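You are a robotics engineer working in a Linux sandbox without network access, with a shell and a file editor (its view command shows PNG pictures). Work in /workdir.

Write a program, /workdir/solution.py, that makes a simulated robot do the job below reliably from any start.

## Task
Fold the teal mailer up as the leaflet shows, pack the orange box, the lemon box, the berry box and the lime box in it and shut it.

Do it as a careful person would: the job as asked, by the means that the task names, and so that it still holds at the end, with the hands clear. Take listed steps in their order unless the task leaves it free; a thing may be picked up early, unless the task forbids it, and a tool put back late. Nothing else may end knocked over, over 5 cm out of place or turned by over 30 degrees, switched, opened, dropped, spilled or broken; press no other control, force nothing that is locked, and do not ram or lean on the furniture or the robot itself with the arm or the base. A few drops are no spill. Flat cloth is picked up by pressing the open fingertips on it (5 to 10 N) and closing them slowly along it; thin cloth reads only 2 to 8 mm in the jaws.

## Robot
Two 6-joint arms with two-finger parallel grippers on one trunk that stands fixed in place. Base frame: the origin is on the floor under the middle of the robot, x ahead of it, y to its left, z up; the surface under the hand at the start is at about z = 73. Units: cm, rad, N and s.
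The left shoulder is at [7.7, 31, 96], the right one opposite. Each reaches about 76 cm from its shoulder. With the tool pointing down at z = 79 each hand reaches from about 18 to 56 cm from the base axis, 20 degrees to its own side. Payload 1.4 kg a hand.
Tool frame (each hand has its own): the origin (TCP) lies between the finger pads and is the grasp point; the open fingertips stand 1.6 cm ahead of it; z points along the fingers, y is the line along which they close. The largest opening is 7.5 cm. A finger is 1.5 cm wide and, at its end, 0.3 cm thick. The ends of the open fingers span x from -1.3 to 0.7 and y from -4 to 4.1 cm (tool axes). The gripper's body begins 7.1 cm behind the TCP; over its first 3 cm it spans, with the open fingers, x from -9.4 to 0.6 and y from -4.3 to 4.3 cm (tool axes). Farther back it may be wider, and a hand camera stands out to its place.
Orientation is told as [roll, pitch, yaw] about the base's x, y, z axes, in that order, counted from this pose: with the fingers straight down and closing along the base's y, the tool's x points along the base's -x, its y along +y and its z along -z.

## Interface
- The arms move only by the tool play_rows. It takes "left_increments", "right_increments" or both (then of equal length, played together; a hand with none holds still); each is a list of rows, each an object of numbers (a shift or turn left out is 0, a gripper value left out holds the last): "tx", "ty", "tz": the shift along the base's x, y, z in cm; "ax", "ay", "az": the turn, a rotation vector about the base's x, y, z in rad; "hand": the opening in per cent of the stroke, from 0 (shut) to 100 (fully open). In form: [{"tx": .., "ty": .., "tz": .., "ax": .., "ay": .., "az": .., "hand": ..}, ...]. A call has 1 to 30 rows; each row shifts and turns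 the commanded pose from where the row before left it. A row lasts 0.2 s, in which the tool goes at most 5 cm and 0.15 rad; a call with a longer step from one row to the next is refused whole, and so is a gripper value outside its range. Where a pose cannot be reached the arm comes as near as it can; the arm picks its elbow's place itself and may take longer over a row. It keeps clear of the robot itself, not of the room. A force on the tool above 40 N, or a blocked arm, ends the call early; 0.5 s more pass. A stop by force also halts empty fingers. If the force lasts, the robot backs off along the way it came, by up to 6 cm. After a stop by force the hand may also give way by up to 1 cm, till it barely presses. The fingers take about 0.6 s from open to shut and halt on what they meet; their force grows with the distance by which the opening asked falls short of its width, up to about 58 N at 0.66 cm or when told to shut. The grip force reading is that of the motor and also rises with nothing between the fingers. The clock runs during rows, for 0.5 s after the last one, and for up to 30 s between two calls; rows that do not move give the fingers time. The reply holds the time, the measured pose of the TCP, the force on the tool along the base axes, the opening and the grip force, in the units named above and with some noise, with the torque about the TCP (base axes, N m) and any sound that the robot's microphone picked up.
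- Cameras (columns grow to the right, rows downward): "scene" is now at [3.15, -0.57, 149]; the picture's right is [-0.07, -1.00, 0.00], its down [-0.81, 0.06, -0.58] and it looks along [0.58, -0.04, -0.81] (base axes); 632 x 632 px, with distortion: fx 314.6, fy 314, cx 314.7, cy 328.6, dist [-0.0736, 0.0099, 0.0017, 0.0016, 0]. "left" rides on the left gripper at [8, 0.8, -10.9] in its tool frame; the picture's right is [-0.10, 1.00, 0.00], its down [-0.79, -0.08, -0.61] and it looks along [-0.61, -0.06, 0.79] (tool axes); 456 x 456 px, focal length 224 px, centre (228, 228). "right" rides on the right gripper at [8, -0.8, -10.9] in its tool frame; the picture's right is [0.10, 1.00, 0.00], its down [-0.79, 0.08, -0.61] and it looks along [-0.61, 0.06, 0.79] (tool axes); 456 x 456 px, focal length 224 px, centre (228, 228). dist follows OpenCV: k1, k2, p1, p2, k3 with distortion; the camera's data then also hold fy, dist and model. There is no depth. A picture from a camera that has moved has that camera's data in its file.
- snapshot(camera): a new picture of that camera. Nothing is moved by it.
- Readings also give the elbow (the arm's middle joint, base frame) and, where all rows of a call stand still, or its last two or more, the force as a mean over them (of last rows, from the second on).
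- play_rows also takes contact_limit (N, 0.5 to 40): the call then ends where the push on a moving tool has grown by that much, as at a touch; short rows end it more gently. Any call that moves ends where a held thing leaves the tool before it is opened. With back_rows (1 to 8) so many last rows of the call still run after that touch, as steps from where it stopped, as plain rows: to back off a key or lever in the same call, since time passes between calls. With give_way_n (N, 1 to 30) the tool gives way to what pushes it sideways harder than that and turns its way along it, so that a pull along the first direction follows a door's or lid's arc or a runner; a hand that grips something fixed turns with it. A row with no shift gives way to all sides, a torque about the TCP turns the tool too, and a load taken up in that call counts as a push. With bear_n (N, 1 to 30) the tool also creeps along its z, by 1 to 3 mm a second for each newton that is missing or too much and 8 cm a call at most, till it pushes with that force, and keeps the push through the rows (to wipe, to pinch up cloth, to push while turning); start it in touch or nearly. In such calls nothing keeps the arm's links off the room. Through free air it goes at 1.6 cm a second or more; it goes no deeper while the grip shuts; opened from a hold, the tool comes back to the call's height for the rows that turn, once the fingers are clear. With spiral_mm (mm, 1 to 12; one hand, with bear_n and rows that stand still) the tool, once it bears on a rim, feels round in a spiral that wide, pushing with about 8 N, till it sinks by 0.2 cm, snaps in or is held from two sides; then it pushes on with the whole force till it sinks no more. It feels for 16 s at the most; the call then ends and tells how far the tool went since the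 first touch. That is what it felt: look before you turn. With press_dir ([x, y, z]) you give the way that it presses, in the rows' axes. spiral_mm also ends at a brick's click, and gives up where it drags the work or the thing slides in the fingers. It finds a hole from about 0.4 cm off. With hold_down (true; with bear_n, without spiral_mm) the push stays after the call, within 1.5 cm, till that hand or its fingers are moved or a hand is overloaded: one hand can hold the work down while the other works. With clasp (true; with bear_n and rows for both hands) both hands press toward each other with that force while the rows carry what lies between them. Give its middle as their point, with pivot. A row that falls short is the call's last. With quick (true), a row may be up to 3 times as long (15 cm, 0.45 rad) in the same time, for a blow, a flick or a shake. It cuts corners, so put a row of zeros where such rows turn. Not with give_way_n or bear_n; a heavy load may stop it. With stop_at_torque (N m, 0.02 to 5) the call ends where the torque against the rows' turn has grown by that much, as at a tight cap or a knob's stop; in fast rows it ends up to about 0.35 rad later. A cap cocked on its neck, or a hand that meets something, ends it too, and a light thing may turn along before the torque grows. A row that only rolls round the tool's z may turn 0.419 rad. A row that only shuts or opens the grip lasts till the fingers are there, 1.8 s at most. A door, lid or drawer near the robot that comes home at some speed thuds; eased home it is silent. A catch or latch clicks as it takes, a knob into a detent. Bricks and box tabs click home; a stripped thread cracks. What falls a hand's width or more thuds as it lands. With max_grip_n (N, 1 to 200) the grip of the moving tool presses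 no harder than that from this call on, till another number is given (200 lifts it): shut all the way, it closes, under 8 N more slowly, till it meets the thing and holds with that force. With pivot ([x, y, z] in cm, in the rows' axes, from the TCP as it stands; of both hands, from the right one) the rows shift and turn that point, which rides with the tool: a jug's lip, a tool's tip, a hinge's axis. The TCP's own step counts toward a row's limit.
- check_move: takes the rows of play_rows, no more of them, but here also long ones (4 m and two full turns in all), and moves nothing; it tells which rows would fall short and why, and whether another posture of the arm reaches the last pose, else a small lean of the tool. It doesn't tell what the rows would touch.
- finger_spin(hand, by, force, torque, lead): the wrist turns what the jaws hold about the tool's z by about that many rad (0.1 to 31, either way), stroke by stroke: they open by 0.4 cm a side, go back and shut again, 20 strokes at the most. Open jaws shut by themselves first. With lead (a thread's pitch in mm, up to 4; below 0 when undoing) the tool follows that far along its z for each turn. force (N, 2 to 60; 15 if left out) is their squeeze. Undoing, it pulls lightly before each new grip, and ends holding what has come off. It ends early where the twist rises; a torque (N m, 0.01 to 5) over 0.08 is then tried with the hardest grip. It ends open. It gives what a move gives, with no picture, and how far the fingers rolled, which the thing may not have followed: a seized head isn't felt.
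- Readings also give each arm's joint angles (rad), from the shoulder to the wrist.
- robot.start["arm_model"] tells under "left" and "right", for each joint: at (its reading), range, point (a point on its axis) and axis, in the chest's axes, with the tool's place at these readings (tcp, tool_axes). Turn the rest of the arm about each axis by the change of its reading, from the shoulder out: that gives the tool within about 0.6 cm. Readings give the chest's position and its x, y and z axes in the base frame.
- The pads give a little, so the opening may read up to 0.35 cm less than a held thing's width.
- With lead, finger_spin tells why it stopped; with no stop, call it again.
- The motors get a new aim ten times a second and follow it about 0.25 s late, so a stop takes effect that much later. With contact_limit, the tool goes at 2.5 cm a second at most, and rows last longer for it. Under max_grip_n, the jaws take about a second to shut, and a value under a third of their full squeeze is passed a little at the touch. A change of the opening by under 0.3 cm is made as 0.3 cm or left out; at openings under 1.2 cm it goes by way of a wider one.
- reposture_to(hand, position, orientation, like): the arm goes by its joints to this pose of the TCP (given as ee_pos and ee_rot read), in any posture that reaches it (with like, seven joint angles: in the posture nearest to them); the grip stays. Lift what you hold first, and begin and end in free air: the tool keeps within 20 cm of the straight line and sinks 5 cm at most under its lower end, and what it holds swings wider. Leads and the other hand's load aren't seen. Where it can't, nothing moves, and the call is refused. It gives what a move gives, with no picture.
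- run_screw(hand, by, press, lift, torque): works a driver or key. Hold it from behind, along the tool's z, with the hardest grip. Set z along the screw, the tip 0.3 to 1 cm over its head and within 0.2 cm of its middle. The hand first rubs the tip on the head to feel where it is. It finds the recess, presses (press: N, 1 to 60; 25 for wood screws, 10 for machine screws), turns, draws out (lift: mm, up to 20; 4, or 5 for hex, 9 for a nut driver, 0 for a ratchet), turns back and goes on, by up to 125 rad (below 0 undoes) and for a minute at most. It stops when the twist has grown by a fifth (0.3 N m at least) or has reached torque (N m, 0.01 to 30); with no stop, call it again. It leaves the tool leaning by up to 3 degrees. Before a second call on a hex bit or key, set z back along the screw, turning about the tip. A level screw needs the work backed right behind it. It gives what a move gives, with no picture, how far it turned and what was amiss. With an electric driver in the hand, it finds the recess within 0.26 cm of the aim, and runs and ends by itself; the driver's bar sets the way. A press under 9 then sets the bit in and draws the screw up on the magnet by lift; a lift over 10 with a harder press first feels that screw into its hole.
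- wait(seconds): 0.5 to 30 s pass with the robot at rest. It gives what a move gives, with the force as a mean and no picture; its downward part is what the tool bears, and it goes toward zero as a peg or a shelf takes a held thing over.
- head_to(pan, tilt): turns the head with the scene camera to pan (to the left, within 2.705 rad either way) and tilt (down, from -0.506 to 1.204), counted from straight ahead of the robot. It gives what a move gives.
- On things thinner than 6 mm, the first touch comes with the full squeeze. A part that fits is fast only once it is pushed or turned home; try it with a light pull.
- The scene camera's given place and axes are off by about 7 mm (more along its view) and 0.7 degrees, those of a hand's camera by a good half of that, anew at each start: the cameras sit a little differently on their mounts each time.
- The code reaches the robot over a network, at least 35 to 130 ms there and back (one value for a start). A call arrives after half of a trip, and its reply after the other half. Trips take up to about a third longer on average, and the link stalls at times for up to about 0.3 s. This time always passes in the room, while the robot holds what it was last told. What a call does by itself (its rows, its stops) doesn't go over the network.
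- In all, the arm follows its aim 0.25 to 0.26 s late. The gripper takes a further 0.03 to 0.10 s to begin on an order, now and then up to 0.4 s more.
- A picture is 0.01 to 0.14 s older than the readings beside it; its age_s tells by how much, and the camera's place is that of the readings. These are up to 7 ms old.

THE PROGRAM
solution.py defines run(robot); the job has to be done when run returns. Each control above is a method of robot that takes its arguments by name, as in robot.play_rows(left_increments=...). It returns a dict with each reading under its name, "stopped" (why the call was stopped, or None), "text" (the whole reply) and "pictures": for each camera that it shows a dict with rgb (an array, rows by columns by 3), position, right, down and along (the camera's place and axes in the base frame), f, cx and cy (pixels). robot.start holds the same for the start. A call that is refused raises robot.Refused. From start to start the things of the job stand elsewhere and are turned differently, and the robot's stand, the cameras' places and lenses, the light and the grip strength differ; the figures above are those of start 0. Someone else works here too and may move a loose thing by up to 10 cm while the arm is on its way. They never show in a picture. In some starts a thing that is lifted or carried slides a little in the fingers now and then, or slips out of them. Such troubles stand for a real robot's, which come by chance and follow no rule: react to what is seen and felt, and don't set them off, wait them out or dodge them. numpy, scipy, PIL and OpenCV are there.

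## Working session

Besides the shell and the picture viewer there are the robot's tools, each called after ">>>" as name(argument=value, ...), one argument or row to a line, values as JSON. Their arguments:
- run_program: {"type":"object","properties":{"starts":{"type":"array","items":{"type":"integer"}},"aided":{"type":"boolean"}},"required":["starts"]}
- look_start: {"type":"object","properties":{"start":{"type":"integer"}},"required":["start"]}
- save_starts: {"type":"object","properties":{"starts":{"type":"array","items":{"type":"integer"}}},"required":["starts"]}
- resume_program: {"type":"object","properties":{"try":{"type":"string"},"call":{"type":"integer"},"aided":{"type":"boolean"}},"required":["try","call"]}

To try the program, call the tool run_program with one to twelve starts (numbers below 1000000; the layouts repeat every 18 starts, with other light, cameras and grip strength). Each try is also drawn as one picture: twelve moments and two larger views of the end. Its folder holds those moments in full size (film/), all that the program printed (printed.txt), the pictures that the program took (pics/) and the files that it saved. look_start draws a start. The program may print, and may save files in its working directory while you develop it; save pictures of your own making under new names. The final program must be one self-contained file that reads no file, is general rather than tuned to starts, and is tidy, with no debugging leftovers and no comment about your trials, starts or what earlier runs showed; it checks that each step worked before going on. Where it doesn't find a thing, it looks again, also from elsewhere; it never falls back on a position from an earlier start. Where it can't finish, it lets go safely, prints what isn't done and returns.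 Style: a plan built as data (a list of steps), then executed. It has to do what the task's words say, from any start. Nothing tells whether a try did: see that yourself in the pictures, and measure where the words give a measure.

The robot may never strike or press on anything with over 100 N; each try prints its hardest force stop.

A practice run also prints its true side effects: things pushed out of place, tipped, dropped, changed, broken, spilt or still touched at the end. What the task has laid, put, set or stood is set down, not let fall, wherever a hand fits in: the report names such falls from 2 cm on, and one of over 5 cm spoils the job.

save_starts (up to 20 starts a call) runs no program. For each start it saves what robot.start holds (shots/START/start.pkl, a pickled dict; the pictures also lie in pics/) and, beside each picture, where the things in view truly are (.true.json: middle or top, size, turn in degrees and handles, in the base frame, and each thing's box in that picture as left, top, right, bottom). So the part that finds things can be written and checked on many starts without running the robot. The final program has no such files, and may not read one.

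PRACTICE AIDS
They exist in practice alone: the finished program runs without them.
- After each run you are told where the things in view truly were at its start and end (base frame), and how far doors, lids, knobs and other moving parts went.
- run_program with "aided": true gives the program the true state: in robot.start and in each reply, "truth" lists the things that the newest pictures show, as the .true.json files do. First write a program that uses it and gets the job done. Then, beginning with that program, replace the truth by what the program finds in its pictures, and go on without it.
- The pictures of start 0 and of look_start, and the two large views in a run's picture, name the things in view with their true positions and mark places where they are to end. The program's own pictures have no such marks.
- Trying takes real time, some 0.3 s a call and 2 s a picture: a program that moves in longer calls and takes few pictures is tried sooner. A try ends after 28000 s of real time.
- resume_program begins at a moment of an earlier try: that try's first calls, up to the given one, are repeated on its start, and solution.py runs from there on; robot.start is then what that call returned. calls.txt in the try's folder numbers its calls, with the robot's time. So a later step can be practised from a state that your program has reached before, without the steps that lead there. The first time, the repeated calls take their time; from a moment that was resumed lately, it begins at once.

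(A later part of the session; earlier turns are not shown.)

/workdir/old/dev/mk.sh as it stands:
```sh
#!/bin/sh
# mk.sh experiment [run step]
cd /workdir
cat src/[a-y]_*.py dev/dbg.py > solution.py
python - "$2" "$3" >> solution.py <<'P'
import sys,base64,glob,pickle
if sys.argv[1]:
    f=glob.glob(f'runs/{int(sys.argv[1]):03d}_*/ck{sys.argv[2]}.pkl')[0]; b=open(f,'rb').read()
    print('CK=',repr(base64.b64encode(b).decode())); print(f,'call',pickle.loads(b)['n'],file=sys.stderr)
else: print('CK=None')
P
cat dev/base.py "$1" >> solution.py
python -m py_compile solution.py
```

```bash
cd /workdir; cut -c1-150 runs/153*/log.txt | head -70; grep -v "^   [0-9]" runs/154*/log.txt | cut -c1-150
```

```text
== 13 c365
[c365 t730] right_walls
   368 l -22.0,-0.1,9.7 e-0.2,0.0,-0.1 o7.5 F1,-3,-1 x=42.4 y=2.1 yaw=-87
   371 l -17.9,-0.4,2.7 e-0.1,-0.3,-0.4 o7.5 F-1,-2,2 x=42.4 y=2.1 yaw=-87
   374 l -17.0,-0.4,1.1 e-0.1,-0.3,-0.4 o7.5 F-1,1,0 x=42.4 y=2.1 yaw=-87 front=78 back=84
   377 l -16.9,-0.3,1.1 e-0.0,-0.2,-0.4 o7.5 F0,1,-0 x=42.4 y=2.1 yaw=-87 front=78 back=84
   380 l -16.9,0.1,1.7 e0.0,0.2,0.2 o7.5 F-1,0,-1 x=42.4 y=2.1 yaw=-87 front=78 back=84
   383 l -16.8,0.0,1.7 e0.1,0.1,0.2 o7.5 F-0,-3,-0 x=42.4 y=2.1 yaw=-87 front=78 back=84
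   387 l -17.0,-0.3,0.2 e-0.1,-0.2,-0.3 o7.5 F-1,-2,9 x=42.4 y=2.1 yaw=-87 front=78 back=84
   390 l -17.0,-0.5,-0.0 e-0.1,-0.4,-0.5 o7.5 F-1,-2,24 x=42.4 y=2.1 yaw=-87 front=78 back=84
   393 r 16.7,1.0,14.2 e-0.2,0.1,-0.3 o3.1 F-1,-1,0 x=42.4 y=2.1 yaw=-87
   396 r 15.4,5.2,10.2 e-0.1,0.1,-0.2 o0.0 F-2,-7,1 x=42.4 y=2.1 yaw=-87
   399 r 14.9,6.8,6.4 e-0.1,0.0,-0.2 o0.0 F-2,-5,0 x=42.4 y=2.1 yaw=-87
   402 r 9.3,6.7,4.1 e-0.1,-0.0,-0.5 o0.0 F-0,1,-1 x=42.4 y=2.1 yaw=-87
   405 r 9.5,6.6,4.5 e0.1,-0.1,-0.1 o0.0 F-0,6,-1 x=42.4 y=2.1 yaw=-87
   408 r 9.3,6.9,5.0 e-0.1,0.1,0.4 o0.0 F-1,-3,-1 x=42.4 y=2.1 yaw=-87
   411 r 9.5,6.8,4.4 e0.1,0.1,-0.2 o0.0 F-0,4,-1 x=42.4 y=2.1 yaw=-87
   414 r 6.8,6.8,4.2 e0.1,0.1,0.2 o0.0 F0,-6,2 x=42.4 y=2.1 yaw=-87 back=84
   417 r 5.6,5.8,3.3 e0.2,-0.2,-0.6 o0.0 F0,4,-2 x=42.4 y=2.1 yaw=-87 back=86
   420 r 5.5,5.3,4.1 e0.1,0.6,0.0 o0.0 F0,5,-1 x=42.4 y=2.1 yaw=-87 back=92
   424 r 5.5,5.9,3.9 e0.1,0.1,-0.1 o0.0 F0,-7,1 x=42.3 y=2.1 yaw=-87 back=86
   427 r 5.5,7.2,3.4 e0.0,0.2,0.0 o0.0 F0,-5,1 x=42.3 y=2.1 yaw=-87 back=86
   430 r 9.3,7.6,4.3 e-0.1,0.2,0.1 o0.0 F-0,-3,0 x=42.3 y=2.1 yaw=-87
   433 r 14.8,7.6,6.1 e-0.2,0.1,-0.1 o0.0 F-1,-7,2 x=42.3 y=2.1 yaw=-87
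   436 r 15.5,5.5,11.1 e-0.1,0.3,-0.4 o7.5 F0,6,-1 x=42.3 y=2.1 yaw=-87
   439 r 17.3,0.5,15.0 e-0.0,0.2,-0.2 o7.5 F0,2,1 x=42.3 y=2.1 yaw=-87
   442 r 18.9,-4.3,16.2 e-0.2,0.2,-0.1 o7.5 F0,3,1 x=42.3 y=2.1 yaw=-87 front=78 back=86
   445 r 8.5,-8.8,8.6 e-0.1,0.2,0.2 o3.0 F-0,1,0 x=42.3 y=2.1 yaw=-87 front=78
   448 r 5.4,-6.8,4.0 e-0.2,0.2,-0.4 o0.0 F2,-3,0 x=42.3 y=2.1 yaw=-87 front=78
   451 r 5.6,-7.1,4.2 e0.0,-0.1,-0.2 o0.0 F-2,3,-2 x=42.3 y=2.1 yaw=-87 front=78
   454 r 5.6,-6.9,4.5 e0.1,0.1,0.1 o0.0 F-1,1,-2 x=42.3 y=2.1 yaw=-87 front=78
   457 r 5.6,-7.1,4.4 e-0.0,-0.1,0.0 o0.0 F-1,1,0 x=42.3 y=2.1 yaw=-87 front=78
   460 r 5.6,-6.7,3.7 e0.1,-0.2,-0.0 o0.0 F0,-2,0 x=42.3 y=2.1 yaw=-87 front=78
   463 r 5.6,-5.6,4.1 e0.0,-0.1,0.0 o0.0 F-0,-2,1 x=42.3 y=2.1 yaw=-87 front=86
   466 r 5.6,-5.0,4.2 e0.1,-0.2,0.1 o0.0 F1,-3,-1 x=42.3 y=2.1 yaw=-87 front=92
   470 r 5.7,-6.1,4.1 e0.1,-0.2,0.1 o0.0 F0,1,-1 x=42.4 y=2.1 yaw=-87 front=85
   473 r 5.7,-7.1,3.6 e0.1,-0.1,0.1 o0.0 F-0,1,-0 x=42.4 y=2.1 yaw=-87 front=85
   476 r 7.5,-8.6,7.1 e-0.0,-0.0,0.2 o0.0 F-2,1,-2 x=42.4 y=2.1 yaw=-87 front=85
   479 r 8.5,-9.2,8.5 e-0.1,0.0,0.2 o0.0 F-2,2,-1 x=42.4 y=2.1 yaw=-87 front=85
   482 r 19.1,-4.6,16.3 e-0.0,0.1,-0.0 o7.5 F-1,-3,-0 x=42.4 y=2.1 yaw=-87 front=85 back=86
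   485 l -16.7,-0.2,1.1 e0.3,-0.1,0.2 o7.5 F0,1,-1 x=42.4 y=2.0 yaw=-87 front=85 back=86
   488 l -20.1,0.1,6.7 e0.2,0.3,0.4 o7.5 F1,1,-2 x=42.4 y=2.0 yaw=-87
   491 l -21.8,-0.0,9.7 e0.1,0.1,0.4 o7.5 F1,1,-0 x=42.4 y=2.0 yaw=-87
   494 l -20.0,-3.2,16.2 e0.1,-0.1,-0.1 o7.5 F0,3,1 x=42.4 y=2.0 yaw=-87
     -> front=85 back=87 tuck=2 lfe=89 lbe=89 rfe=91 rbe=89 rr=6 ri=6 x=42.5 y=1.8 yaw=-88 ERR lbe+4 rr+5 ri-4
   500 l -31.0,-6.4,20.4 e0.0,-0.0,0.1 o7.5 F1,1,-1 r 31.9,-8.1,20.1 e-0.2,0.1,-0.2 o7.5 F-1,-1,-3 x=42.4 y=2.0 yaw=-87
   503 l -39.7,-13.9,26.2 e0.3,-0.0,0.2 o7.5 F-0,-0,-1 r 41.9,-17.2,26.0 e-0.1,0.0,0.0 o7.5 F-1,-2,-1 x=42.4 y=2.0 yaw=-87
== 13 c395
[c395 t783] right_walls
     -> front=71 back=86 tuck=2 lfe=93 lbe=89 lr=-2 rfe=92 rbe=91 rr=6 ri=6 x=40.3 y=-1.4 yaw=-91 ERR rbe+5 rr+6
[c526 t855] right_walls
     STOP 606 stopped in row 3 (right hand): the force on the tool passed  ([32.64, -7.91, 79.16], [0.7, 0.0, -0.8], 0.96)
     !! c609 a move was cut short: stopped in row 3 (right hand): the for 
     -> front=72 back=86 rfe=94 rbe=89 ERR rfe+5 rr+6
[c619 t916] right_walls
     -> front=80 back=86 ERR rfe+5 rr+6
```

```bash
cd /workdir && wc -l src/*.py && cat dev/mk.sh && cat src/g_plan.py
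```

```text
   195 src/a_geom.py
   162 src/b_vision.py
   149 src/b_wstate.py
   144 src/b_xboxes.py
   350 src/c_robot.py
    53 src/d_cal.py
    85 src/d_watch.py
   493 src/e_job.py
   229 src/f_pack.py
   132 src/g_plan.py
  1992 total
#!/bin/sh
# mk.sh STOP [run_dir:step|cN ...] ; STOP = None, index, or -n for n steps on; extra code in $EXTRA
cd /workdir
cat src/[a-y]_*.py dev/rec.py dev/harness.py > solution.py
[ -n "$EXTRA" ] && cat $EXTRA >> solution.py
python3 - "$@" >> solution.py <<'P'
import sys,base64,glob,pickle,zlib
a=sys.argv; print('CHEAT=0'); print('STOP=',a[1]); C=[]
for x in a[2:]:
    r,k=x.split(':'); f=glob.glob(f'runs/{r}/ck{k}.pkl')[0]; b=open(f,'rb').read()
    C.append(base64.b64encode(b).decode()); print(f,'call',pickle.loads(zlib.decompress(b))['n'],file=sys.stderr)
print('CK=',repr(C))
P
python3 -m py_compile solution.py


# ---------------------------------------------------------------- the plan

class Job(Packer):
    def let_go(self):
        """Set down what is carried, open the jaws and take the hands away."""
        rig = self.rig
        if self.carrying and rig.arms[self.carrying].opening > 1:
            rig.lower(self.carrying)
        for side in sorted(SIDES, key=lambda side: side == self.holder):
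            if side in self.touching or rig.arms[side].pose.tip[2] < TABLE_Z + 12:
                rig.free(side)
        for side in SIDES:
            rig.aim_anew(side)
        self.touching.clear()
        self.carrying = self.holder = None


# action: a method of Job and its arguments; done: a test of the job and the number of tries made;
# expected: the crease angles that the action should leave, None if it leaves the mailer alone;
# needs: steps that must be done before each try; then: what to look at after each try, besides the mailer.
Step = namedtuple("Step", "title action done expected needs tries then", defaults=(None, (), 4, ()))


def at_least(limits, ease):
    """A test that creases stand at these angles or beyond; it asks a little less after each further try."""
    return lambda job, tried: all(job.mailer[name] >= low - ease * max(tried - 1, 0) for name, low in limits.items())


def survey(count):
    return Step("survey the table", (Job.survey,), lambda job, _: len(job.sightings) >= count)


def slide(place, slack=1.3):
    def done(job, tried):
        return offset(job.mailer, job.table.places[place]) < slack + tried / 10 or job.packed and job.mailer["lid"] > 20

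    return Step("slide the mailer to its place", (Job.slide, place), done, {}, (CLEAR,), 14)


def fold(title, action, limits, expected, needs=(), tries=4, ease=2):
    return Step(title, action, at_least(limits, ease), expected, needs, tries)


CLEAR = Step("move the boxes aside", (Job.park,), lambda job, _: not job.in_the_way(), {}, (), 12, (Job.find_boxes,))
ROW = Step("close up the packed boxes", (Job.close_row,), lambda job, tried: tried > 2 or not job.stray(), {}, (), 4, (Job.look_inside,))
WALLS = Step("set the walls upright", (Job.right_walls,),
             lambda job, tried: job.latched or tried and at_least({"front": 80, "back": 79}, 2)(job, tried), {"front": 86, "back": 84})
LOWER = fold("lower the lid", (Job.lower_lid,), {"lid": 33}, {"lid": 38, "left wing": 88, "right wing": 88}, (slide("upright"),))


def ears(side, slack=0):
    names = [f"{side} {wall} ear" for wall in ("front", "back")]
    stand = at_least(dict.fromkeys(names, EAR_STANDS - slack), 2)
    return Step(f"fold the {side} ears in", (Job.crease_ears, side),
                lambda job, tried: job.mailer[f"{side} outer"] > 20 or stand(job, tried),
                dict.fromkeys(names, 88) | {"front": 85, "back": 85}, (slide("upright"),))


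def side_wall(side):
    inner, rim, outer = (f"{side} {part}" for part in ("inner", "rim", "outer"))
    lift = Step(f"lift the {side} side's edge", (Job.lift_edge, [side], inner, (13.5 * SIDES[side], -0.3), 90 - 90 * SIDES[side], 5.08, 32, 39),
                lambda job, _: job.mailer[inner] + job.mailer[rim] + 2 * job.mailer[outer] > 11, {inner: 8, rim: 8}, (), 8)
    return Step(f"roll the {side} side over and latch it", (Job.latch_side, side),
                lambda job, _: side in job.latched,
                {outer: 90, rim: 90, inner: 90}, (slide("upright"), ears(side, 8), lift, WALLS), 5)


PLAN = [
    survey(1),
    slide("first"),
    survey(2),
    CLEAR,
    fold("lift the front wall's edge", (Job.lift_edge, ["right"], "front", (3, -HALF_V), -90, 5.0),
         {"front": 15}, {"front": 18}, (slide("first", 2),), 10, 0.5),
    fold("lift the right wing's edge", (Job.lift_edge, ["right", "left"], "right wing", (LID_U, 15.8), 0, 4.12),
         {"right wing": 15}, {"right wing": 18}, (slide("flat", 2),), 10, 0.5),
    fold("raise the back wall", (Job.raise_back,), {"back": 52}, {"back": 85, "lid": 0, "right wing": 18}),
    fold("crease the back wall", (Job.crease_back,), {"back": 81}, {"back": 85, "lid": 0}),
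    slide("upright"),
    fold("crease the front wall", (Job.crease_front,), {"front": 82}, {"front": 85}, (slide("upright"),)),
    ears("right"),
    ears("left"),
    Step("flatten the right wing", (Job.flatten_wing,), lambda job, _: job.mailer["right wing"] < 11, {"right wing": 3, "back": 84},
         (slide("upright"),)),
    side_wall("right"),
    side_wall("left"),
    *(Step(f"pack the {name} box", (Job.pack, name), lambda job, _, name=name: name in job.packed, {},
           (slide("upright"), ROW, CLEAR), 6, (Job.look_inside, Job.find_boxes)) for name in BOXES),
    ROW,
    *(fold(f"fold the {side} wing in", (Job.crease_wing, side), {f"{side} wing": 78}, {f"{side} wing": 88, "lid": 0},
           (slide("upright"),)) for side in SIDES),
    fold("crease the tuck flap", (Job.crease_tuck,), {"tuck": 60}, {"tuck": 72, "lid": -10}, (slide("upright"),)),
    LOWER,
    fold("lead the tuck flap in", (Job.tuck_in,), {"lid": 70, "tuck": 75}, {"lid": 91, "tuck": 88}, (LOWER,)),
    fold("press the lid shut", (Job.press_lid,), {"lid": 87}, {"lid": 91, "tuck": 88}, ease=0),
]


def carry_out(job, step):
    """Do a step, and what it needs, until it is seen to be done."""
    for attempt in itertools.count():
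        if step.done(job, attempt):
            return
        if attempt == step.tries:
            raise Trouble(f"could not {step.title}")
        for need in step.needs:
            carry_out(job, need)
        action, *arguments = step.action
        more = {}
        try:
            more = action(job, *arguments) or {}
        except (Trouble, job.rig.robot.Refused) as trouble:
            print(f"{step.title}: {trouble}")
            job.let_go()
        if step.expected is not None:
            job.see(step.expected | more)
        for look in step.then:
            look(job)


def run(robot):
    job = Job(robot)
    for number, step in enumerate(PLAN):
        try:
            carry_out(job, step)
        except (Trouble, robot.Refused) as trouble:
            print(f"Stopped: {trouble}. Not done: {'; '.join(step.title for step in PLAN[number:])}.")
            break
    with suppress(Trouble, robot.Refused):
        job.rest(*SIDES)
```

```bash
cd /workdir && cat src/e_job.py
```

```text
# ---------------------------------------------------------------- poses at the mailer

OTHER = {"left": "right", "right": "left"}
EAR_STANDS = 74                         # least angle of an ear that a side can be rolled over
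FOLLOW = 0.8                            # share of the fingers' way that a blank dragged by them goes
GAP = 7.8                               # between the open fingertips

# Where a hand holds the card down: spot (u, v), stance, opening, force.
ON_FLOOR_FRONT = ((6, -2), (0, 38, 5, 90), 0, 15)
ON_FLOOR_BACK = ((6, 1.5), (0, 35, 12, 90), 0, 15)
ON_FLOOR_INSIDE = ((3.3, 0), (-90, 34, 16, 180), 0, 14)
ON_SIDE_FLAP = ((17.3, 0), (0, 38, 0, 90), STROKE, 22)

# Ways of a fingertip along a panel's outer face: crease angle, u, v, clearance, stance.
UNDER_LID = [(0, 8.6, 14.5, 0, -90, 0, 55, 180), (8, 7.8, 14.5, 0.3, -90, 0, 57, 180), (20, 6.5, 14.5, 0.9, -90, 0, 60, 180),
             (50, 5.5, 14, 1.0, -90, -5, 60, 180), (78, 5.3, 13.5, 0.4, -90, -8, 57, 180), (95, 5.3, 13, 0.3, -90, -5, 53, 180)]
BEHIND_BACK = [(62, 5, 11, 1.2, -90, -14, 60, 180), (90, 5, 11, 0.4, -90, -5, 55, 180),
               (105, 5, 11, 0.3, -90, -3, 51, 180), (125, 5, 11, 0.2, -90, 0, 45, 180), (151, 5, 11, 0.1, -90, 10, 35, 180)]
BEHIND_FRONT = [(15, 5, -8.8, 1.05, 0, 40, 31, 90), (35, 5, -8.9, 0.65, 0, 40, 35, 90), (55, 5, -8.9, 0.15, 0, 38, 36, 90),
                (95, 5, -8.9, 0.1, 0, 35, 25, 90), (130, 5, -8.6, 0.1, 0, 35, 18, 90), (159, 5, -8.6, 0.1, 0, 35, 15, 90)]
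BEHIND_EAR = {
    "back": [(-22, 11.6, 5.8, 0.5, 187, -31, 8, -90), (0, 11.6, 5.8, 0.4, 187, -31, 8, -90),
             (25, 11.6, 6.15, 0.4, 187, -31, -8, -90), (60, 11.4, 6.4, 0.3, 187, -29, -27, -90),
             (90, 11.3, 6.35, 0.3, 187, -27, -31, -90), (138, 11.3, 6.3, 0.4, 187, -24, -31, -90)],
    "front": [(-22, 11.6, -5.8, 0.5, 187, -24, 22, 90), (0, 11.6, -5.8, 0.4, 187, -24, 22, 90),
              (25, 11.5, -6.15, 0.4, 187, -24, 18, 90), (60, 11.2, -6.3, 0.3, 187, -24, 10, 90),
              (90, 10.9, -6.1, 0.3, 187, -24, 5, 90), (143, 10.9, -6.0, 0.4, 187, -24, 0, 90)]}
BEHIND_WALL = {"front": [(angle, 6, -8.6, 0.3, 0, 35, 20, 90) for angle in (55, 94)],
               "back": [(angle, 5.5, 8.9, 0.3, -90, -5, 55, 180) for angle in (55, 94)]}

# Rolling a side over: outer wall's angle, inner wall's angle to it, way along the inner wall, clearance,
# pitch, lean, and room between the second finger and the outer wall (jaws shut where it is below 0).
# The finger bears close to the rim at first; farther out, only the inner wall's crease would give.
ROLL = [(3, 22, 1.9, 0.5, 0, 50, -9), (20, 30, 1.7, 0.35, 0, 50, -9), (50, 32, 1.4, 0.3, 8, 54, -9),
        (86, 32, 1.2, 0.2, 22, 48, -9), (87, 33, 1.2, 0.2, 24, 46, 1.3), (91, 65, 1.3, 0.1, 32, 38, 0.9),
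        (91, 105, 1.7, 0.1, 38, 18, 0.3), (90, 125, 3.0, 0.1, 38, 3, 0), (90, 150, 3.9, 0.05, 38, 0, 0)]
ROUND_OUTER = [(0, 12, -1, 0.6, -90, 10, 55, 180), (45, 12, -1, 0.2, -90, 22, 50, 180), (70, 12.2, -1, 0.1, -90, 30, 40, 180),
               (90, 12.3, -1, 0.1, -90, 36, 28, 180)]

# Leading the tuck flap in: lid's angle, flap's angle, way along the flap, lean, force.
TUCK_IN = [(53, 72, 3, 5, 0.8), (53, 83, 3, 10, 1.3), (53, 95, 3.1, 17, 1.6), (53, 110, 3.2, 25, 1.7), (53, 126, 3.3, 32, 1.7),
           (58, 126, 3.3, 32, 1.7), (63, 124, 3.2, 32, 1.6), (68, 120, 2.9, 32, 1.5), (73, 114, 2.5, 32, 1.3)]


def stays(angle):
    """The angle that a crease springs back to from this one."""
    return 0.6 * (angle - 15)


def outside(mailer, side, panel, u, v, clear):
    """A point off a panel's outer face and the direction into that face, as the hand on that side sees them."""
    rot, shift = mailer.frames()[panel]
    mirror = np.array([SIDES[side], 1, 1])
    point = mailer.local(rot @ (np.array([u, v, -clear]) * mirror) + shift)
    return point * mirror, rot[:, 2] @ mailer.axes * mirror


def arc(mailer, side, panel, keys, first, last, stiffness=0.0, gap=0):
    """Poses of a fingertip that follows a panel from one crease angle to another.

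    It leans on the panel as hard as a crease of that stiffness (N cm per degree) pushes back.
    """
    keys, poses, (_, crease, axis, _) = np.array(keys, float), [], PANELS[panel]
    for angle in np.linspace(first, last, 2 + int(abs(last - first) / 5)):
        u, v, clear, *stance = (np.interp(angle, keys[:, 0], column) for column in keys.T[1:])
        point, inward = outside(mailer.but({panel: angle}), side, panel, u, v, clear)
        point[2] = max(point[2], 0.3)
        lever = np.linalg.norm(np.cross([SIDES[side] * u, v, 0] - crease, axis))
        push = stiffness * max(angle - max(mailer[panel], stays(angle)), 0) / lever
        poses.append(Stance(mailer, side, *stance).at(point, push * inward, abs(gap), 0.8, -gap / 2))
    return poses


def roll_pose(mailer, side, outer, fold, along, clear, pitch, lean, room):
    """One finger on the inner side wall; the other one, once the jaws are open, outside the outer wall."""
    rim = np.clip(fold - 30, 3, 98)
    folded = mailer.but({f"{side} outer": outer, f"{side} rim": rim, f"{side} inner": fold - rim})
    point, inward = outside(folded, side, f"{side} inner", 13.76 + along, -1.0, clear)
    point[2] = max(point[2], 0.3)
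    gap = 0 if room < 0 else (SIDE_U + 0.1 + room - point[0]) / np.cos(np.radians(lean))
    return Stance(mailer, side, -90, pitch, lean, 180).at(point, inward * min(3 / along, 0.3 + outer / 120 + rim / 20), gap, 0.7, -gap / 2)


def half_rolled(mailer, side):
    return mailer[f"{side} rim"] + mailer[f"{side} inner"] > 65 and not stands(mailer, side)


def flap_grip(mailer, side, panel, opening=0, pitch=45):
    """The jaws on both faces of a wing, or of the tuck flap."""
    upright = mailer.but({"back": 90, "lid": 0, panel: 0})
    u, height, pitch = (4.8, 16.66, 41) if panel == "tuck" else (LID_U + 2.1, 10.6, pitch)
    pose = Stance(upright, side, 0, pitch).at([u, HALF_V, height])
    (rot0, shift0), (rot, shift) = upright.frames()[panel], mailer.frames()[panel]
    return Pose(rot @ rot0.T @ (pose.tip - shift0) + shift, rot @ rot0.T @ pose.axes, opening=opening)


def straddle(mailer, side, panel, spot, stance, clear=0.1, least=0.0, force=0.0):
    """One finger at a spot on the outer face of a wing or the tuck flap, the other one on the lid."""
    stance = Stance(mailer, side, *stance)
    if panel != "tuck":
        stance.corner = -stance.corner
    point, inward = outside(mailer, side, panel, *spot, clear)
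    rot, shift = mailer.frames()["lid"]
    gap = ((shift - stance.origin - stance.frame @ point) @ rot[:, 2] - 0.1) / (stance.across @ rot[:, 2])
    gap = max(gap, least)
    return stance.at(point, force * inward, gap, 0.7, -gap / 2)


def over_wing(mailer, side, wing, lid, clear=0.15, least=0.0, force=0.0):
    folded, stance = mailer.but({f"{side} wing": wing, "lid": lid}), (20, 42, np.clip(1.25 * lid, 10, 52), 90)
    return straddle(folded, side, f"{side} wing", (LID_U + 2.7, 17.2), stance, clear, least, force)


def over_tuck(mailer, lid, tuck, along, lean, force, clear=0.1):
    folded = mailer.but({"lid": lid, "tuck": tuck})
    return straddle(folded, "right", "tuck", (1.5, 19.47 + along), (0, 45, lean, 90), clear, 4.3 * (lid < 53), force)


def on_lid(mailer, lid, u, force=0.0):
    point, inward = outside(mailer.but({"lid": lid}), "left", "lid", u, 17.4, 0.15)
    return Stance(mailer, "left", 0, 51).at(point, force * inward, 0, 0.6)


def on_side_wall(mailer, side, opening=0):
    return Stance(mailer, side, -90, 43).at([EAR_U, -1.8, 3.4], opening=opening)


def on_front_wall(mailer, side, opening=0):
    point, _ = outside(mailer, side, "front", 5, -8.4, 0)
    return Stance(mailer, side, 0, 45, 90 - mailer["front"], 90).at(point, opening=opening)


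def box_grip(box, pitch):
    """The jaws across a box, the camera toward its x."""
    hand = box.axes @ tool_axes(0, pitch)
    return Pose(box.bottom + box.axes @ [0.4, 0, 0.8] - 0.55 * np.clip(pitch / 10, -1, 1) * hand[:, 0], hand)


# ---------------------------------------------------------------- folding

class Folder(Watcher):
    """Slides the mailer about and folds its creases."""

    def approach(self, paths, **options):
        """Swing hands to the first poses of their paths, go on to the last, and see that the mailer is still there."""
        held = bool(self.touching)
        self.rig.move_both({side: [path[0].swung()] for side, path in paths.items()}, **options)
        self.touching |= set(paths)
        self.rig.move_both({side: path[1:] for side, path in paths.items()})
        self.rig.settle(*paths)
        if not held:
            self.confirm()

    def withdraw(self, *sides, opening=None):
        """Ease off, back the hands out along their fingers and take them to their lookouts."""
        goals = {side: self.rig.arms[side].goal for side in sides}
        self.rig.move_both({side: [goal.shifted(0, opening=opening)] * (3 if opening else 1)
                            + [goal.shifted(0.4 * UP), goal.shifted(0.4 * UP).backed(3), goal.shifted(2.5 * UP).backed(8)]
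                            for side, goal in goals.items()})
        self.touching -= set(sides)
        self.look_out(*sides)

    @contextmanager
    def holding(self, side, spot, stance, opening, force):
        """Keep the card down with one hand."""
        stance, spot = Stance(self.mailer, side, *stance), np.r_[spot, 0.15]
        self.approach({side: [stance.at(spot + 3 * UP, opening=opening).backed(8), stance.at(spot + UP)]})
        self.rig.move(side, stance.at(spot, -2 * UP, pace=0.4), stance.at(spot, -force * UP))
        self.holder = side
        yield
        self.withdraw(side)

    def pinch(self, side, grip, force):
        """Shut the jaws on both faces of a wall or a flap."""
        self.approach({side: [grip.backed(6), grip]})
        self.rig.move(side, *[grip.shifted(0, opening=0)] * 6, max_grip_n=force)

    @contextmanager
    def gripping(self, side):
        """Hold the mailer by a latched side wall."""
        self.pinch(side, on_side_wall(self.mailer, side, 3.2), 15)
        self.holder = side
        yield
        self.withdraw(side, opening=3)

    def stroke(self, ways, force=8):
        """Press shut fingertips on something flat and draw it along; ways holds points and axes for each hand."""
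        ways = {side: [Pose(point - (0.55 * axes[:, 0] if axes[2, 0] < -0.1 else 0), axes, opening=0) for point in points]
                for side, (points, axes) in ways.items()}
        self.approach({side: [way[0].shifted(7 * UP, opening=0), way[0].shifted(UP)] for side, way in ways.items()})
        self.rig.move_together({side: (
            [way[0].shifted(0, -2 * UP, pace=0.4), way[0].shifted(0, -force * UP)],
            [b.shifted(0, force * (0.44 * unit(b.tip - a.tip) - UP), pace=1.0) for a, b in zip(way, way[1:])],
            [way[-1].shifted(0, -force * UP), way[-1], way[-1].shifted(7 * UP)]) for side, way in ways.items()})
        self.touching.clear()

    def tow(self, place):
        """Take the mailer by its front wall and draw it to a place."""
        mailer, arms = self.mailer, self.rig.arms
        goal = mailer.but({key: place[key] for key in PLACE})
        side = max(SIDES, key=lambda side: (arms[side].reaches([on_front_wall(mailer, side)]), not half_rolled(mailer, side),
                                            SIDES[side] * wrap(mailer["yaw"] - goal["yaw"])))
        self.pinch(side, on_front_wall(mailer, side, 3.2), 20)
        self.rig.move(side, on_front_wall(goal, side).shifted(0, pace=0.7))
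        self.rig.settle(side)
        self.withdraw(side, opening=3)
        return goal

    def nudge(self, place):
        """Slide the blank one stroke toward a place; it follows the fingers only in part."""
        mailer, goal, ways = self.mailer, next_stop(self.mailer, place), {}
        centre = mailer.place(CENTRE)
        swing, shift = wrap(goal["yaw"] - mailer["yaw"]), goal.place(CENTRE) - centre
        if mailer["back"] > 10:
            spots = {side: np.array([16.8 * sign, 0, 0.15]) for side, sign in SIDES.items()}
        elif np.linalg.norm(shift) > 4:
            side = "left" if (centre + shift / 2)[1] > 0 else "right"
            near = mailer.local([34, -6 * SIDES[side], TABLE_Z] - shift) - CENTRE
            spots = {side: CENTRE + near * [1, 1, 0] * min(1, 5 / np.linalg.norm(near))}
        else:
            across = about(UP, -90 - mailer["yaw"] - swing / FOLLOW / 2)[:, 0]
            spots = {side: CENTRE + min(11, on_card(sign * across) - 1.5) * sign * across for side, sign in SIDES.items()}
        for side, spot in spots.items():
            way = [centre + t * shift + about(UP, t * swing) @ (mailer.place(spot) - centre) for t in np.linspace(0, 1 / FOLLOW, 7)]
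            ways[side] = way, self.rig.arms[side].easy_axes(way) if mailer["back"] < 10 else Stance(mailer, side, 0, 38).axes
        self.stroke(ways)
        return goal

    def slide(self, name):
        """Take the mailer nearer to one of its working places; gives where it should have come to."""
        goal = (self.tow if self.mailer["front"] > 65 else self.nudge)(self.table.places[name])
        return {key: goal[key] for key in PLACE}

    def lift_edge(self, sides, panel, crease, way, length, least=8, target=45):
        """Raise a flat panel's edge: one finger stands on the card, the other one carries the edge round it.

        crease is the point (u, v) of the crease to work at, way the direction (degrees) from there to the edge.
        """
        rig, first = self.rig, np.clip(self.mailer[panel], 0, 15)
        out, gap, press = about(UP, way)[:, 0], GAP - 0.8, 14
        behind = gap - length * np.cos(np.radians(first))
        anchor, rate = np.r_[crease, 0.1] - behind * out, length / (length + behind)

        def pose(roll, gap, force, share=0.0, opening=None, lift=0.0, pace=2.0):
            """The hand rolled about the standing finger; the other one takes a share of the force."""
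            along = np.cos(np.radians(roll - 1.2)) * out + np.sin(np.radians(roll - 1.2)) * UP
            dip = max(pitch, np.interp(roll, (5, 25), (0, 28)))
            stance = Stance(self.mailer, "right", 0 if way % 180 else -90, dip, roll - 1.2, way)
            return stance.at(anchor + lift * UP + share * gap * along, -force * UP, opening, pace, out.sum() * gap * (share - 0.5))

        for pitch, side in itertools.product(range(least, 40, 4), sides):
            arm = rig.arms[side]
            if arm.reaches((pose(roll, GAP, 0, lift=lift) for roll, lift in ((0, 6), (0, 0), (15, 4), (30, 0))), 0.2):
                break
        else:
            raise Trouble("no hand reaches the edge")
        self.rest(OTHER[side])
        self.approach({side: [pose(0, GAP, 0, opening=STROKE, lift=6), pose(0, GAP, 0, lift=0.7)]}, max_grip_n=9)
        rig.move(side, pose(0, GAP, 2, 0.5, pace=0.3), pose(0, GAP, press / 2, 0.3), pose(0, GAP, press, 0.3))
        rig.move(side, *[pose(0, gap, press, 0.3, gap - 2.8)] * 7)
        for angles in np.array_split(np.arange(first + 3, target + 1, 3.0), 3):
            path = []
            for angle in angles:
                roll = rate * (angle - first)
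                gap = behind * np.cos(np.radians(roll)) + length * np.cos(np.radians(angle - roll))
                path.append(pose(roll, gap, min(press + roll, 21), 0, gap - 2.8))
            rig.move(side, *path, holding=True)
            if arm.opening < gap - 2.2:
                break
        else:
            rig.wait(4)
        roll = min(roll, rate * max(stays(target) - first, 0))
        rig.move(side, pose(roll, gap, press), pose(roll, GAP, 6, 0, STROKE), pose(roll, GAP, 3), pose(roll, GAP, 0, lift=0.5),
                 pose(roll, GAP, 0, lift=4), pose(0, GAP, 0, lift=6))
        self.touching.clear()

    def sweep(self, side, panel, keys, stiffness, dwell, entry, mailer=None, gap=0):
        """Push a panel past its place, let the crease set, and ease it back; entry lists offsets to come in by."""
        mailer, frame = mailer or self.mailer, Stance(self.mailer, side).frame
        top = keys[-1][0]
        way = arc(mailer, side, panel, keys, max(keys[0][0], mailer[panel] - 20), top, stiffness, gap)
        self.approach({side: [way[0].shifted(frame @ offset, opening=gap) for offset in entry]})
        self.rig.move(side, *way)
        self.rig.wait(dwell)
        same_spot = [(key[0], *keys[-1][1:3], *key[3:]) for key in keys]
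        way = arc(mailer, side, panel, same_spot, top, max(keys[0][0], stays(top) - 8), 0, gap)
        self.rig.move(side, *way, *(way[-1].shifted(frame @ offset) for offset in entry[::-1]))

    def raise_back(self):
        """Slip a finger in under the raised wing and bring up the back wall by the lid."""
        rig, mailer, stance = self.rig, self.mailer, Stance(self.mailer, "right", -90, 0, 55, 180)
        with self.holding("left", *ON_FLOOR_FRONT):
            self.approach({"right": [stance.at([14.5, 14.5, 6], opening=0), stance.at([13.5, 14.5, 1])]})
            rig.move("right", stance.at([13.5, 14.5, 0.25], -UP, pace=0.4), stance.at([11, 14.5, 0.25], -UP, pace=0.6),
                     *arc(mailer, "right", "back", UNDER_LID, 0, 95, 0.15))
            rig.wait(2)
            rig.move("right", *arc(mailer, "right", "back", UNDER_LID, 95, 40))
        with self.holding("left", *ON_SIDE_FLAP):
            rig.move("right", *arc(mailer, "right", "back", UNDER_LID[:-1] + BEHIND_BACK[2:], 40, 151, 0.15))
            rig.wait(10)
            way = arc(mailer, "right", "back", BEHIND_BACK, 151, 73)
            rig.move("right", *way, way[-1].shifted(mailer.axes @ [9, 0, 2]))
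            self.look_out("right")

    def crease_back(self):
        with self.holding("left", *ON_SIDE_FLAP):
            self.sweep("right", "back", BEHIND_BACK, 0.15, 10, [(8.8, -0.3, 0.3), (4, 0.2, 0.2)])
            self.look_out("right")

    def crease_front(self):
        with self.holding("left", *ON_FLOOR_BACK):
            self.sweep("right", "front", BEHIND_FRONT, 0.15, 10, [(0, -1.4, 6), (0, -1.7, 0.1)], gap=4)
            self.look_out("right")

    def crease_ears(self, side):
        with self.holding(OTHER[side], *ON_FLOOR_INSIDE):
            for wall, out in (("back", 0.6), ("front", -1.0)):
                ear, entry = f"{side} {wall} ear", [(5.5, out, 6.5), (2.5, out, 1.5), (0, 0.7 * out, 0.2)]
                if self.mailer[ear] < EAR_STANDS:
                    self.sweep(side, ear, BEHIND_EAR[wall], 0.045, 7, entry, self.mailer.but({wall: 84}))
            self.look_out(side)

    def right_walls(self):
        """Push the front and back wall upright again where they lean outward."""
        with self.holding("left", *ON_SIDE_FLAP):
            for wall, entry in (("back", [(9.5, 0, 3), (4, 0, 1)]), ("front", [(3, -2, 5), (0, 0, 1)])):
                self.sweep("right", wall, BEHIND_WALL[wall], 0.15, 3, entry)
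                self.look_out("right")

    def take_flap(self, side, panel, **options):
        self.pinch(side, flap_grip(self.mailer, side, panel, 4, **options), 8)

    def flatten_wing(self):
        """Bend the raised wing back level with the lid, out of the side wall's way."""
        grips = [flap_grip(self.mailer.but({"right wing": angle, "back": back}), "right", "right wing", pitch=40)
                 for angle, back in ((0, 85), (-20, 88), (0, 86))]
        with self.holding("left", *ON_SIDE_FLAP):
            self.take_flap("right", "right wing", pitch=40)
            self.rig.move("right", *grips[:2])
            self.rig.wait(4)
            self.rig.move("right", grips[2])
            self.withdraw("right", opening=3)

    def roll_side(self, side):
        """Roll a side wall up and over the ears, till the jaws stand astride it."""
        rig, mailer = self.rig, self.mailer
        low, keys = Stance(mailer, side, -90, 0, 50, 180), ROLL
        if half_rolled(mailer, side):
            way, keys = arc(mailer, side, f"{side} outer", ROUND_OUTER, mailer[f"{side} outer"] - 15, 90, 0.1, -7), ROLL[6:]
            self.approach({side: [way[0].shifted(6 * UP + 2 * low.frame[:, 0], opening=7), way[0]]}, max_grip_n=10)
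            rig.move(side, *way, roll_pose(mailer, side, *keys[0]))
        else:
            self.approach({side: [low.at([21.5, -1, 6], opening=0), low.at([20.5, -1, 1])]}, max_grip_n=10)
            rig.move(side, low.at([20, -1, 0.3], -0.5 * UP, pace=0.4), low.at([17, -1, 0.3], -0.5 * UP, pace=0.6))
        for first, last in zip(keys, keys[1:]):
            between = [last] if first[-1] < 0 <= last[-1] else np.linspace(first, last, 6)[1:]
            rig.move(side, *(roll_pose(mailer, side, *key) for key in between))

    def latch_side(self, side):
        """Roll a side over, squeeze it flat at its foot and rub it down till its tabs click into the floor."""
        rig, mailer, clicks = self.rig, self.mailer, self.rig.clicks
        stance, rubbed = Stance(mailer, side, -90, 38), side in self.rubbed

        def astride(height, down=0, opening=None, pace=0.3, inward=0.0):
            return stance.at([EAR_U - inward, 0.3, height], -down * UP, opening, pace)

        with self.holding(OTHER[side], *ON_FLOOR_INSIDE):
            if stands(mailer, side):
                self.rubbed.add(side)
                self.approach({side: [astride(5, opening=3.5).backed(6), astride(3, pace=2, inward=0.3)]})
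            else:
                self.roll_side(side)
            rig.move(side, astride(0.2, 0, 2.6, 0.4, 0.75), astride(0.2, 3, None, 0.4, 0.75))
            height = np.clip(mailer.local(rig.arms[side].pose.tip)[2], -0.3, 0.6) + 0.65
            for grip in (7, 5.5, 8.5, 4.5):
                rig.move(side, astride(height, inward=0.75))
                rig.settle(side)
                rig.move(side, *[astride(height, -1, 0)] * 8, max_grip_n=26)
                rig.move(side, *[astride(height, 0, 0)] * 6, max_grip_n=grip)
                with suppress(Trouble):
                    rig.move(side, *[astride(height, 21)] * 5)
                rig.move(side, astride(height - 0.5), *[astride(height - 0.5, opening=2.4, inward=0.6)] * 2)
                if rig.clicks > clicks:
                    break
            if rig.clicks > clicks or rubbed:
                self.clicked.add(side)
            rig.move(side, astride(3, pace=1), astride(3).backed(7))
        self.touching.clear()

    def crease_wing(self, side):
        """Fold a wing in, first by its faces, then squeezed toward the lid."""
        rig, mailer, wing = self.rig, self.mailer, f"{side} wing"
        angle, lid, aside = mailer[wing], mailer["lid"], mailer.axes[:, 0] * 5 * SIDES[side] + UP
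        with self.gripping(OTHER[side]):
            if angle < 45:
                self.take_flap(side, wing)
                rig.move(side, *(flap_grip(mailer.but({wing: angle}), side, wing) for angle in np.linspace(angle, 100, 8)[1:]))
                rig.wait(3)
                rig.move(side, *(flap_grip(mailer.but({wing: angle}), side, wing) for angle in (80, 60)))
                self.withdraw(side, opening=3)
                angle = 55
            first, last = (over_wing(mailer, side, angle, lid, 0.9, 4.6) for angle in (angle - 5, 80))
            self.approach({side: [first.shifted(aside, opening=first.opening), first]}, max_grip_n=6)
            rig.move(side, *(over_wing(mailer, side, angle, lid, 0.1, 4.6 * (angle < 108), 1.6) for angle in np.linspace(angle, 150, 14)))
            rig.wait(7)
            rig.move(side, *(over_wing(mailer, side, angle, lid, 0.1, 4.6 * (angle < 108)) for angle in (130, 110, 95)), last, last.shifted(aside))
            self.look_out(side)

    def crease_tuck(self):
        rig, mailer = self.rig, self.mailer

        def grips(first, last):
            return [flap_grip(mailer.but({"lid": lid, "tuck": tuck}), "right", "tuck") for lid, tuck in np.linspace(first, last, 10)]

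        with self.gripping("left"):
            self.take_flap("right", "tuck")
            rig.move("right", *grips((mailer["lid"], mailer["tuck"]), (-58, 130)))
            rig.wait(8)
            rig.move("right", *grips((-58, 130), (2, 70)))
            self.withdraw("right", opening=3)

    def lower_lid(self):
        """Keep both wings in and bring the lid down till they are between the side walls; then one hand presses it on."""
        rig, mailer, lid = self.rig, self.mailer, self.mailer["lid"]
        aside = {side: mailer.axes[:, 0] * 5 * sign + UP for side, sign in SIDES.items()}
        first = {side: over_wing(mailer, side, 76, lid, 0.6, 4.4) for side in SIDES}
        self.approach({side: [pose.shifted(aside[side], opening=pose.opening), pose] for side, pose in first.items()})
        rig.move_both({side: [over_wing(mailer, side, 94, lid, 0.1, 4.4, 0.5),
                              *(over_wing(mailer, side, 94, angle, 0.1, 0, 0.5) for angle in np.linspace(lid, 58, 10)[1:])]
                       for side in SIDES})
        off = {side: over_wing(mailer, side, 84, 52, 0.6, 4) for side in SIDES}
        taking = on_lid(mailer, 44, 3.5)
        rig.move("left", off["left"], off["left"].shifted(aside["left"] + 2 * UP), taking.shifted(3 * UP, opening=0), taking,
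                 on_lid(mailer, 57, 3.5, 0.7))
        rig.move("right", off["right"], off["right"].shifted(aside["right"]))
        rig.move("left", on_lid(mailer, 68, 3.5, 1))
        rig.wait(4)
        rig.move("left", on_lid(mailer, 48, 3.5), on_lid(mailer, 30, 3.5), on_lid(mailer, 30, 3.5).backed(6))
        self.touching.clear()

    def tuck_in(self):
        """With one hand behind the mailer, bend the tuck flap back and lead it down behind the front wall."""
        rig, mailer = self.rig, self.mailer
        lid, stop = mailer["lid"], Stance(mailer, "left", -90, 0, 60, 180)
        behind = [stop.at([10, 7.5, 7], opening=0), stop.at([4, 7, 2.4]), stop.at([-2, 6.8, 2])]
        self.approach({"left": behind})
        rig.move("left", stop.at([-2, 5.7, 2], pace=0.5))
        first = over_tuck(mailer, lid, 68, 3, 5, 0, 0.6)
        self.approach({"right": [first.shifted(mailer.axes @ [5, 0, 6], opening=first.opening), first.shifted(3 * UP), first]})
        rig.move("right", *(over_tuck(mailer, angle, 70, 3, 5, 0.5) for angle in np.linspace(lid, 52, 5)))
        rig.follow("right", [over_tuck(mailer, *key) for key in TUCK_IN])
        taking = on_lid(mailer, 66, 4.5)
        rig.move("left", behind[-1], stop.at([0, 7.2, 6]), taking.shifted(4 * UP), taking, on_lid(mailer, 74, 4.5, 1.5))
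        pose = over_tuck(mailer, 72, 103, 2.2, 32, 0)
        rig.move("right", pose.shifted(0, opening=pose.opening + 0.5))
        self.withdraw("right")
        self.press_on(74, 4.5)

    def press_on(self, lid, u):
        """Go on pressing the lid till it is shut."""
        mailer = self.mailer
        self.rig.move("left", *(on_lid(mailer, max(angle, lid), u, force) for angle, force in ((76, 1.5), (83, 2), (90, 4), (90, 6))))
        self.rig.wait(5)
        self.rig.move("left", on_lid(mailer, 90, u), on_lid(mailer, 90, u).shifted(7 * UP))
        self.touching.clear()

    def press_lid(self):
        mailer = self.mailer
        first = on_lid(mailer, mailer["lid"] - 8, 0)
        self.approach({"left": [first.shifted(6 * UP, opening=0), first]})
        self.press_on(mailer["lid"], 0)


def on_card(direction):
    """How far the flat blank reaches from its middle in a direction."""
    outlines = [outline[:, :2].astype(np.float32) for *_, outline in PANELS.values()]
    for reach in np.arange(5, 14, 0.5):
        point = tuple((CENTRE + reach * direction)[:2])
        if max(cv2.pointPolygonTest(outline, point, True) for outline in outlines) < -0.4:
            break
    return reach


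def next_stop(mailer, final):
    """Where one stroke is to take the blank: toward its place first, then round."""
    swing, shift = np.clip(wrap(final["yaw"] - mailer["yaw"]), -35, 35), final.place(CENTRE) - mailer.place(CENTRE)
    if np.linalg.norm(shift) > 4 and mailer["back"] < 10:
        swing, shift = 0, shift * min(1, 10 / np.linalg.norm(shift))
    turned = mailer.but({"yaw": mailer["yaw"] + swing})
    x, y, _ = turned.origin + mailer.place(CENTRE) + shift - turned.place(CENTRE)
    return turned.but({"x": x, "y": y})
```

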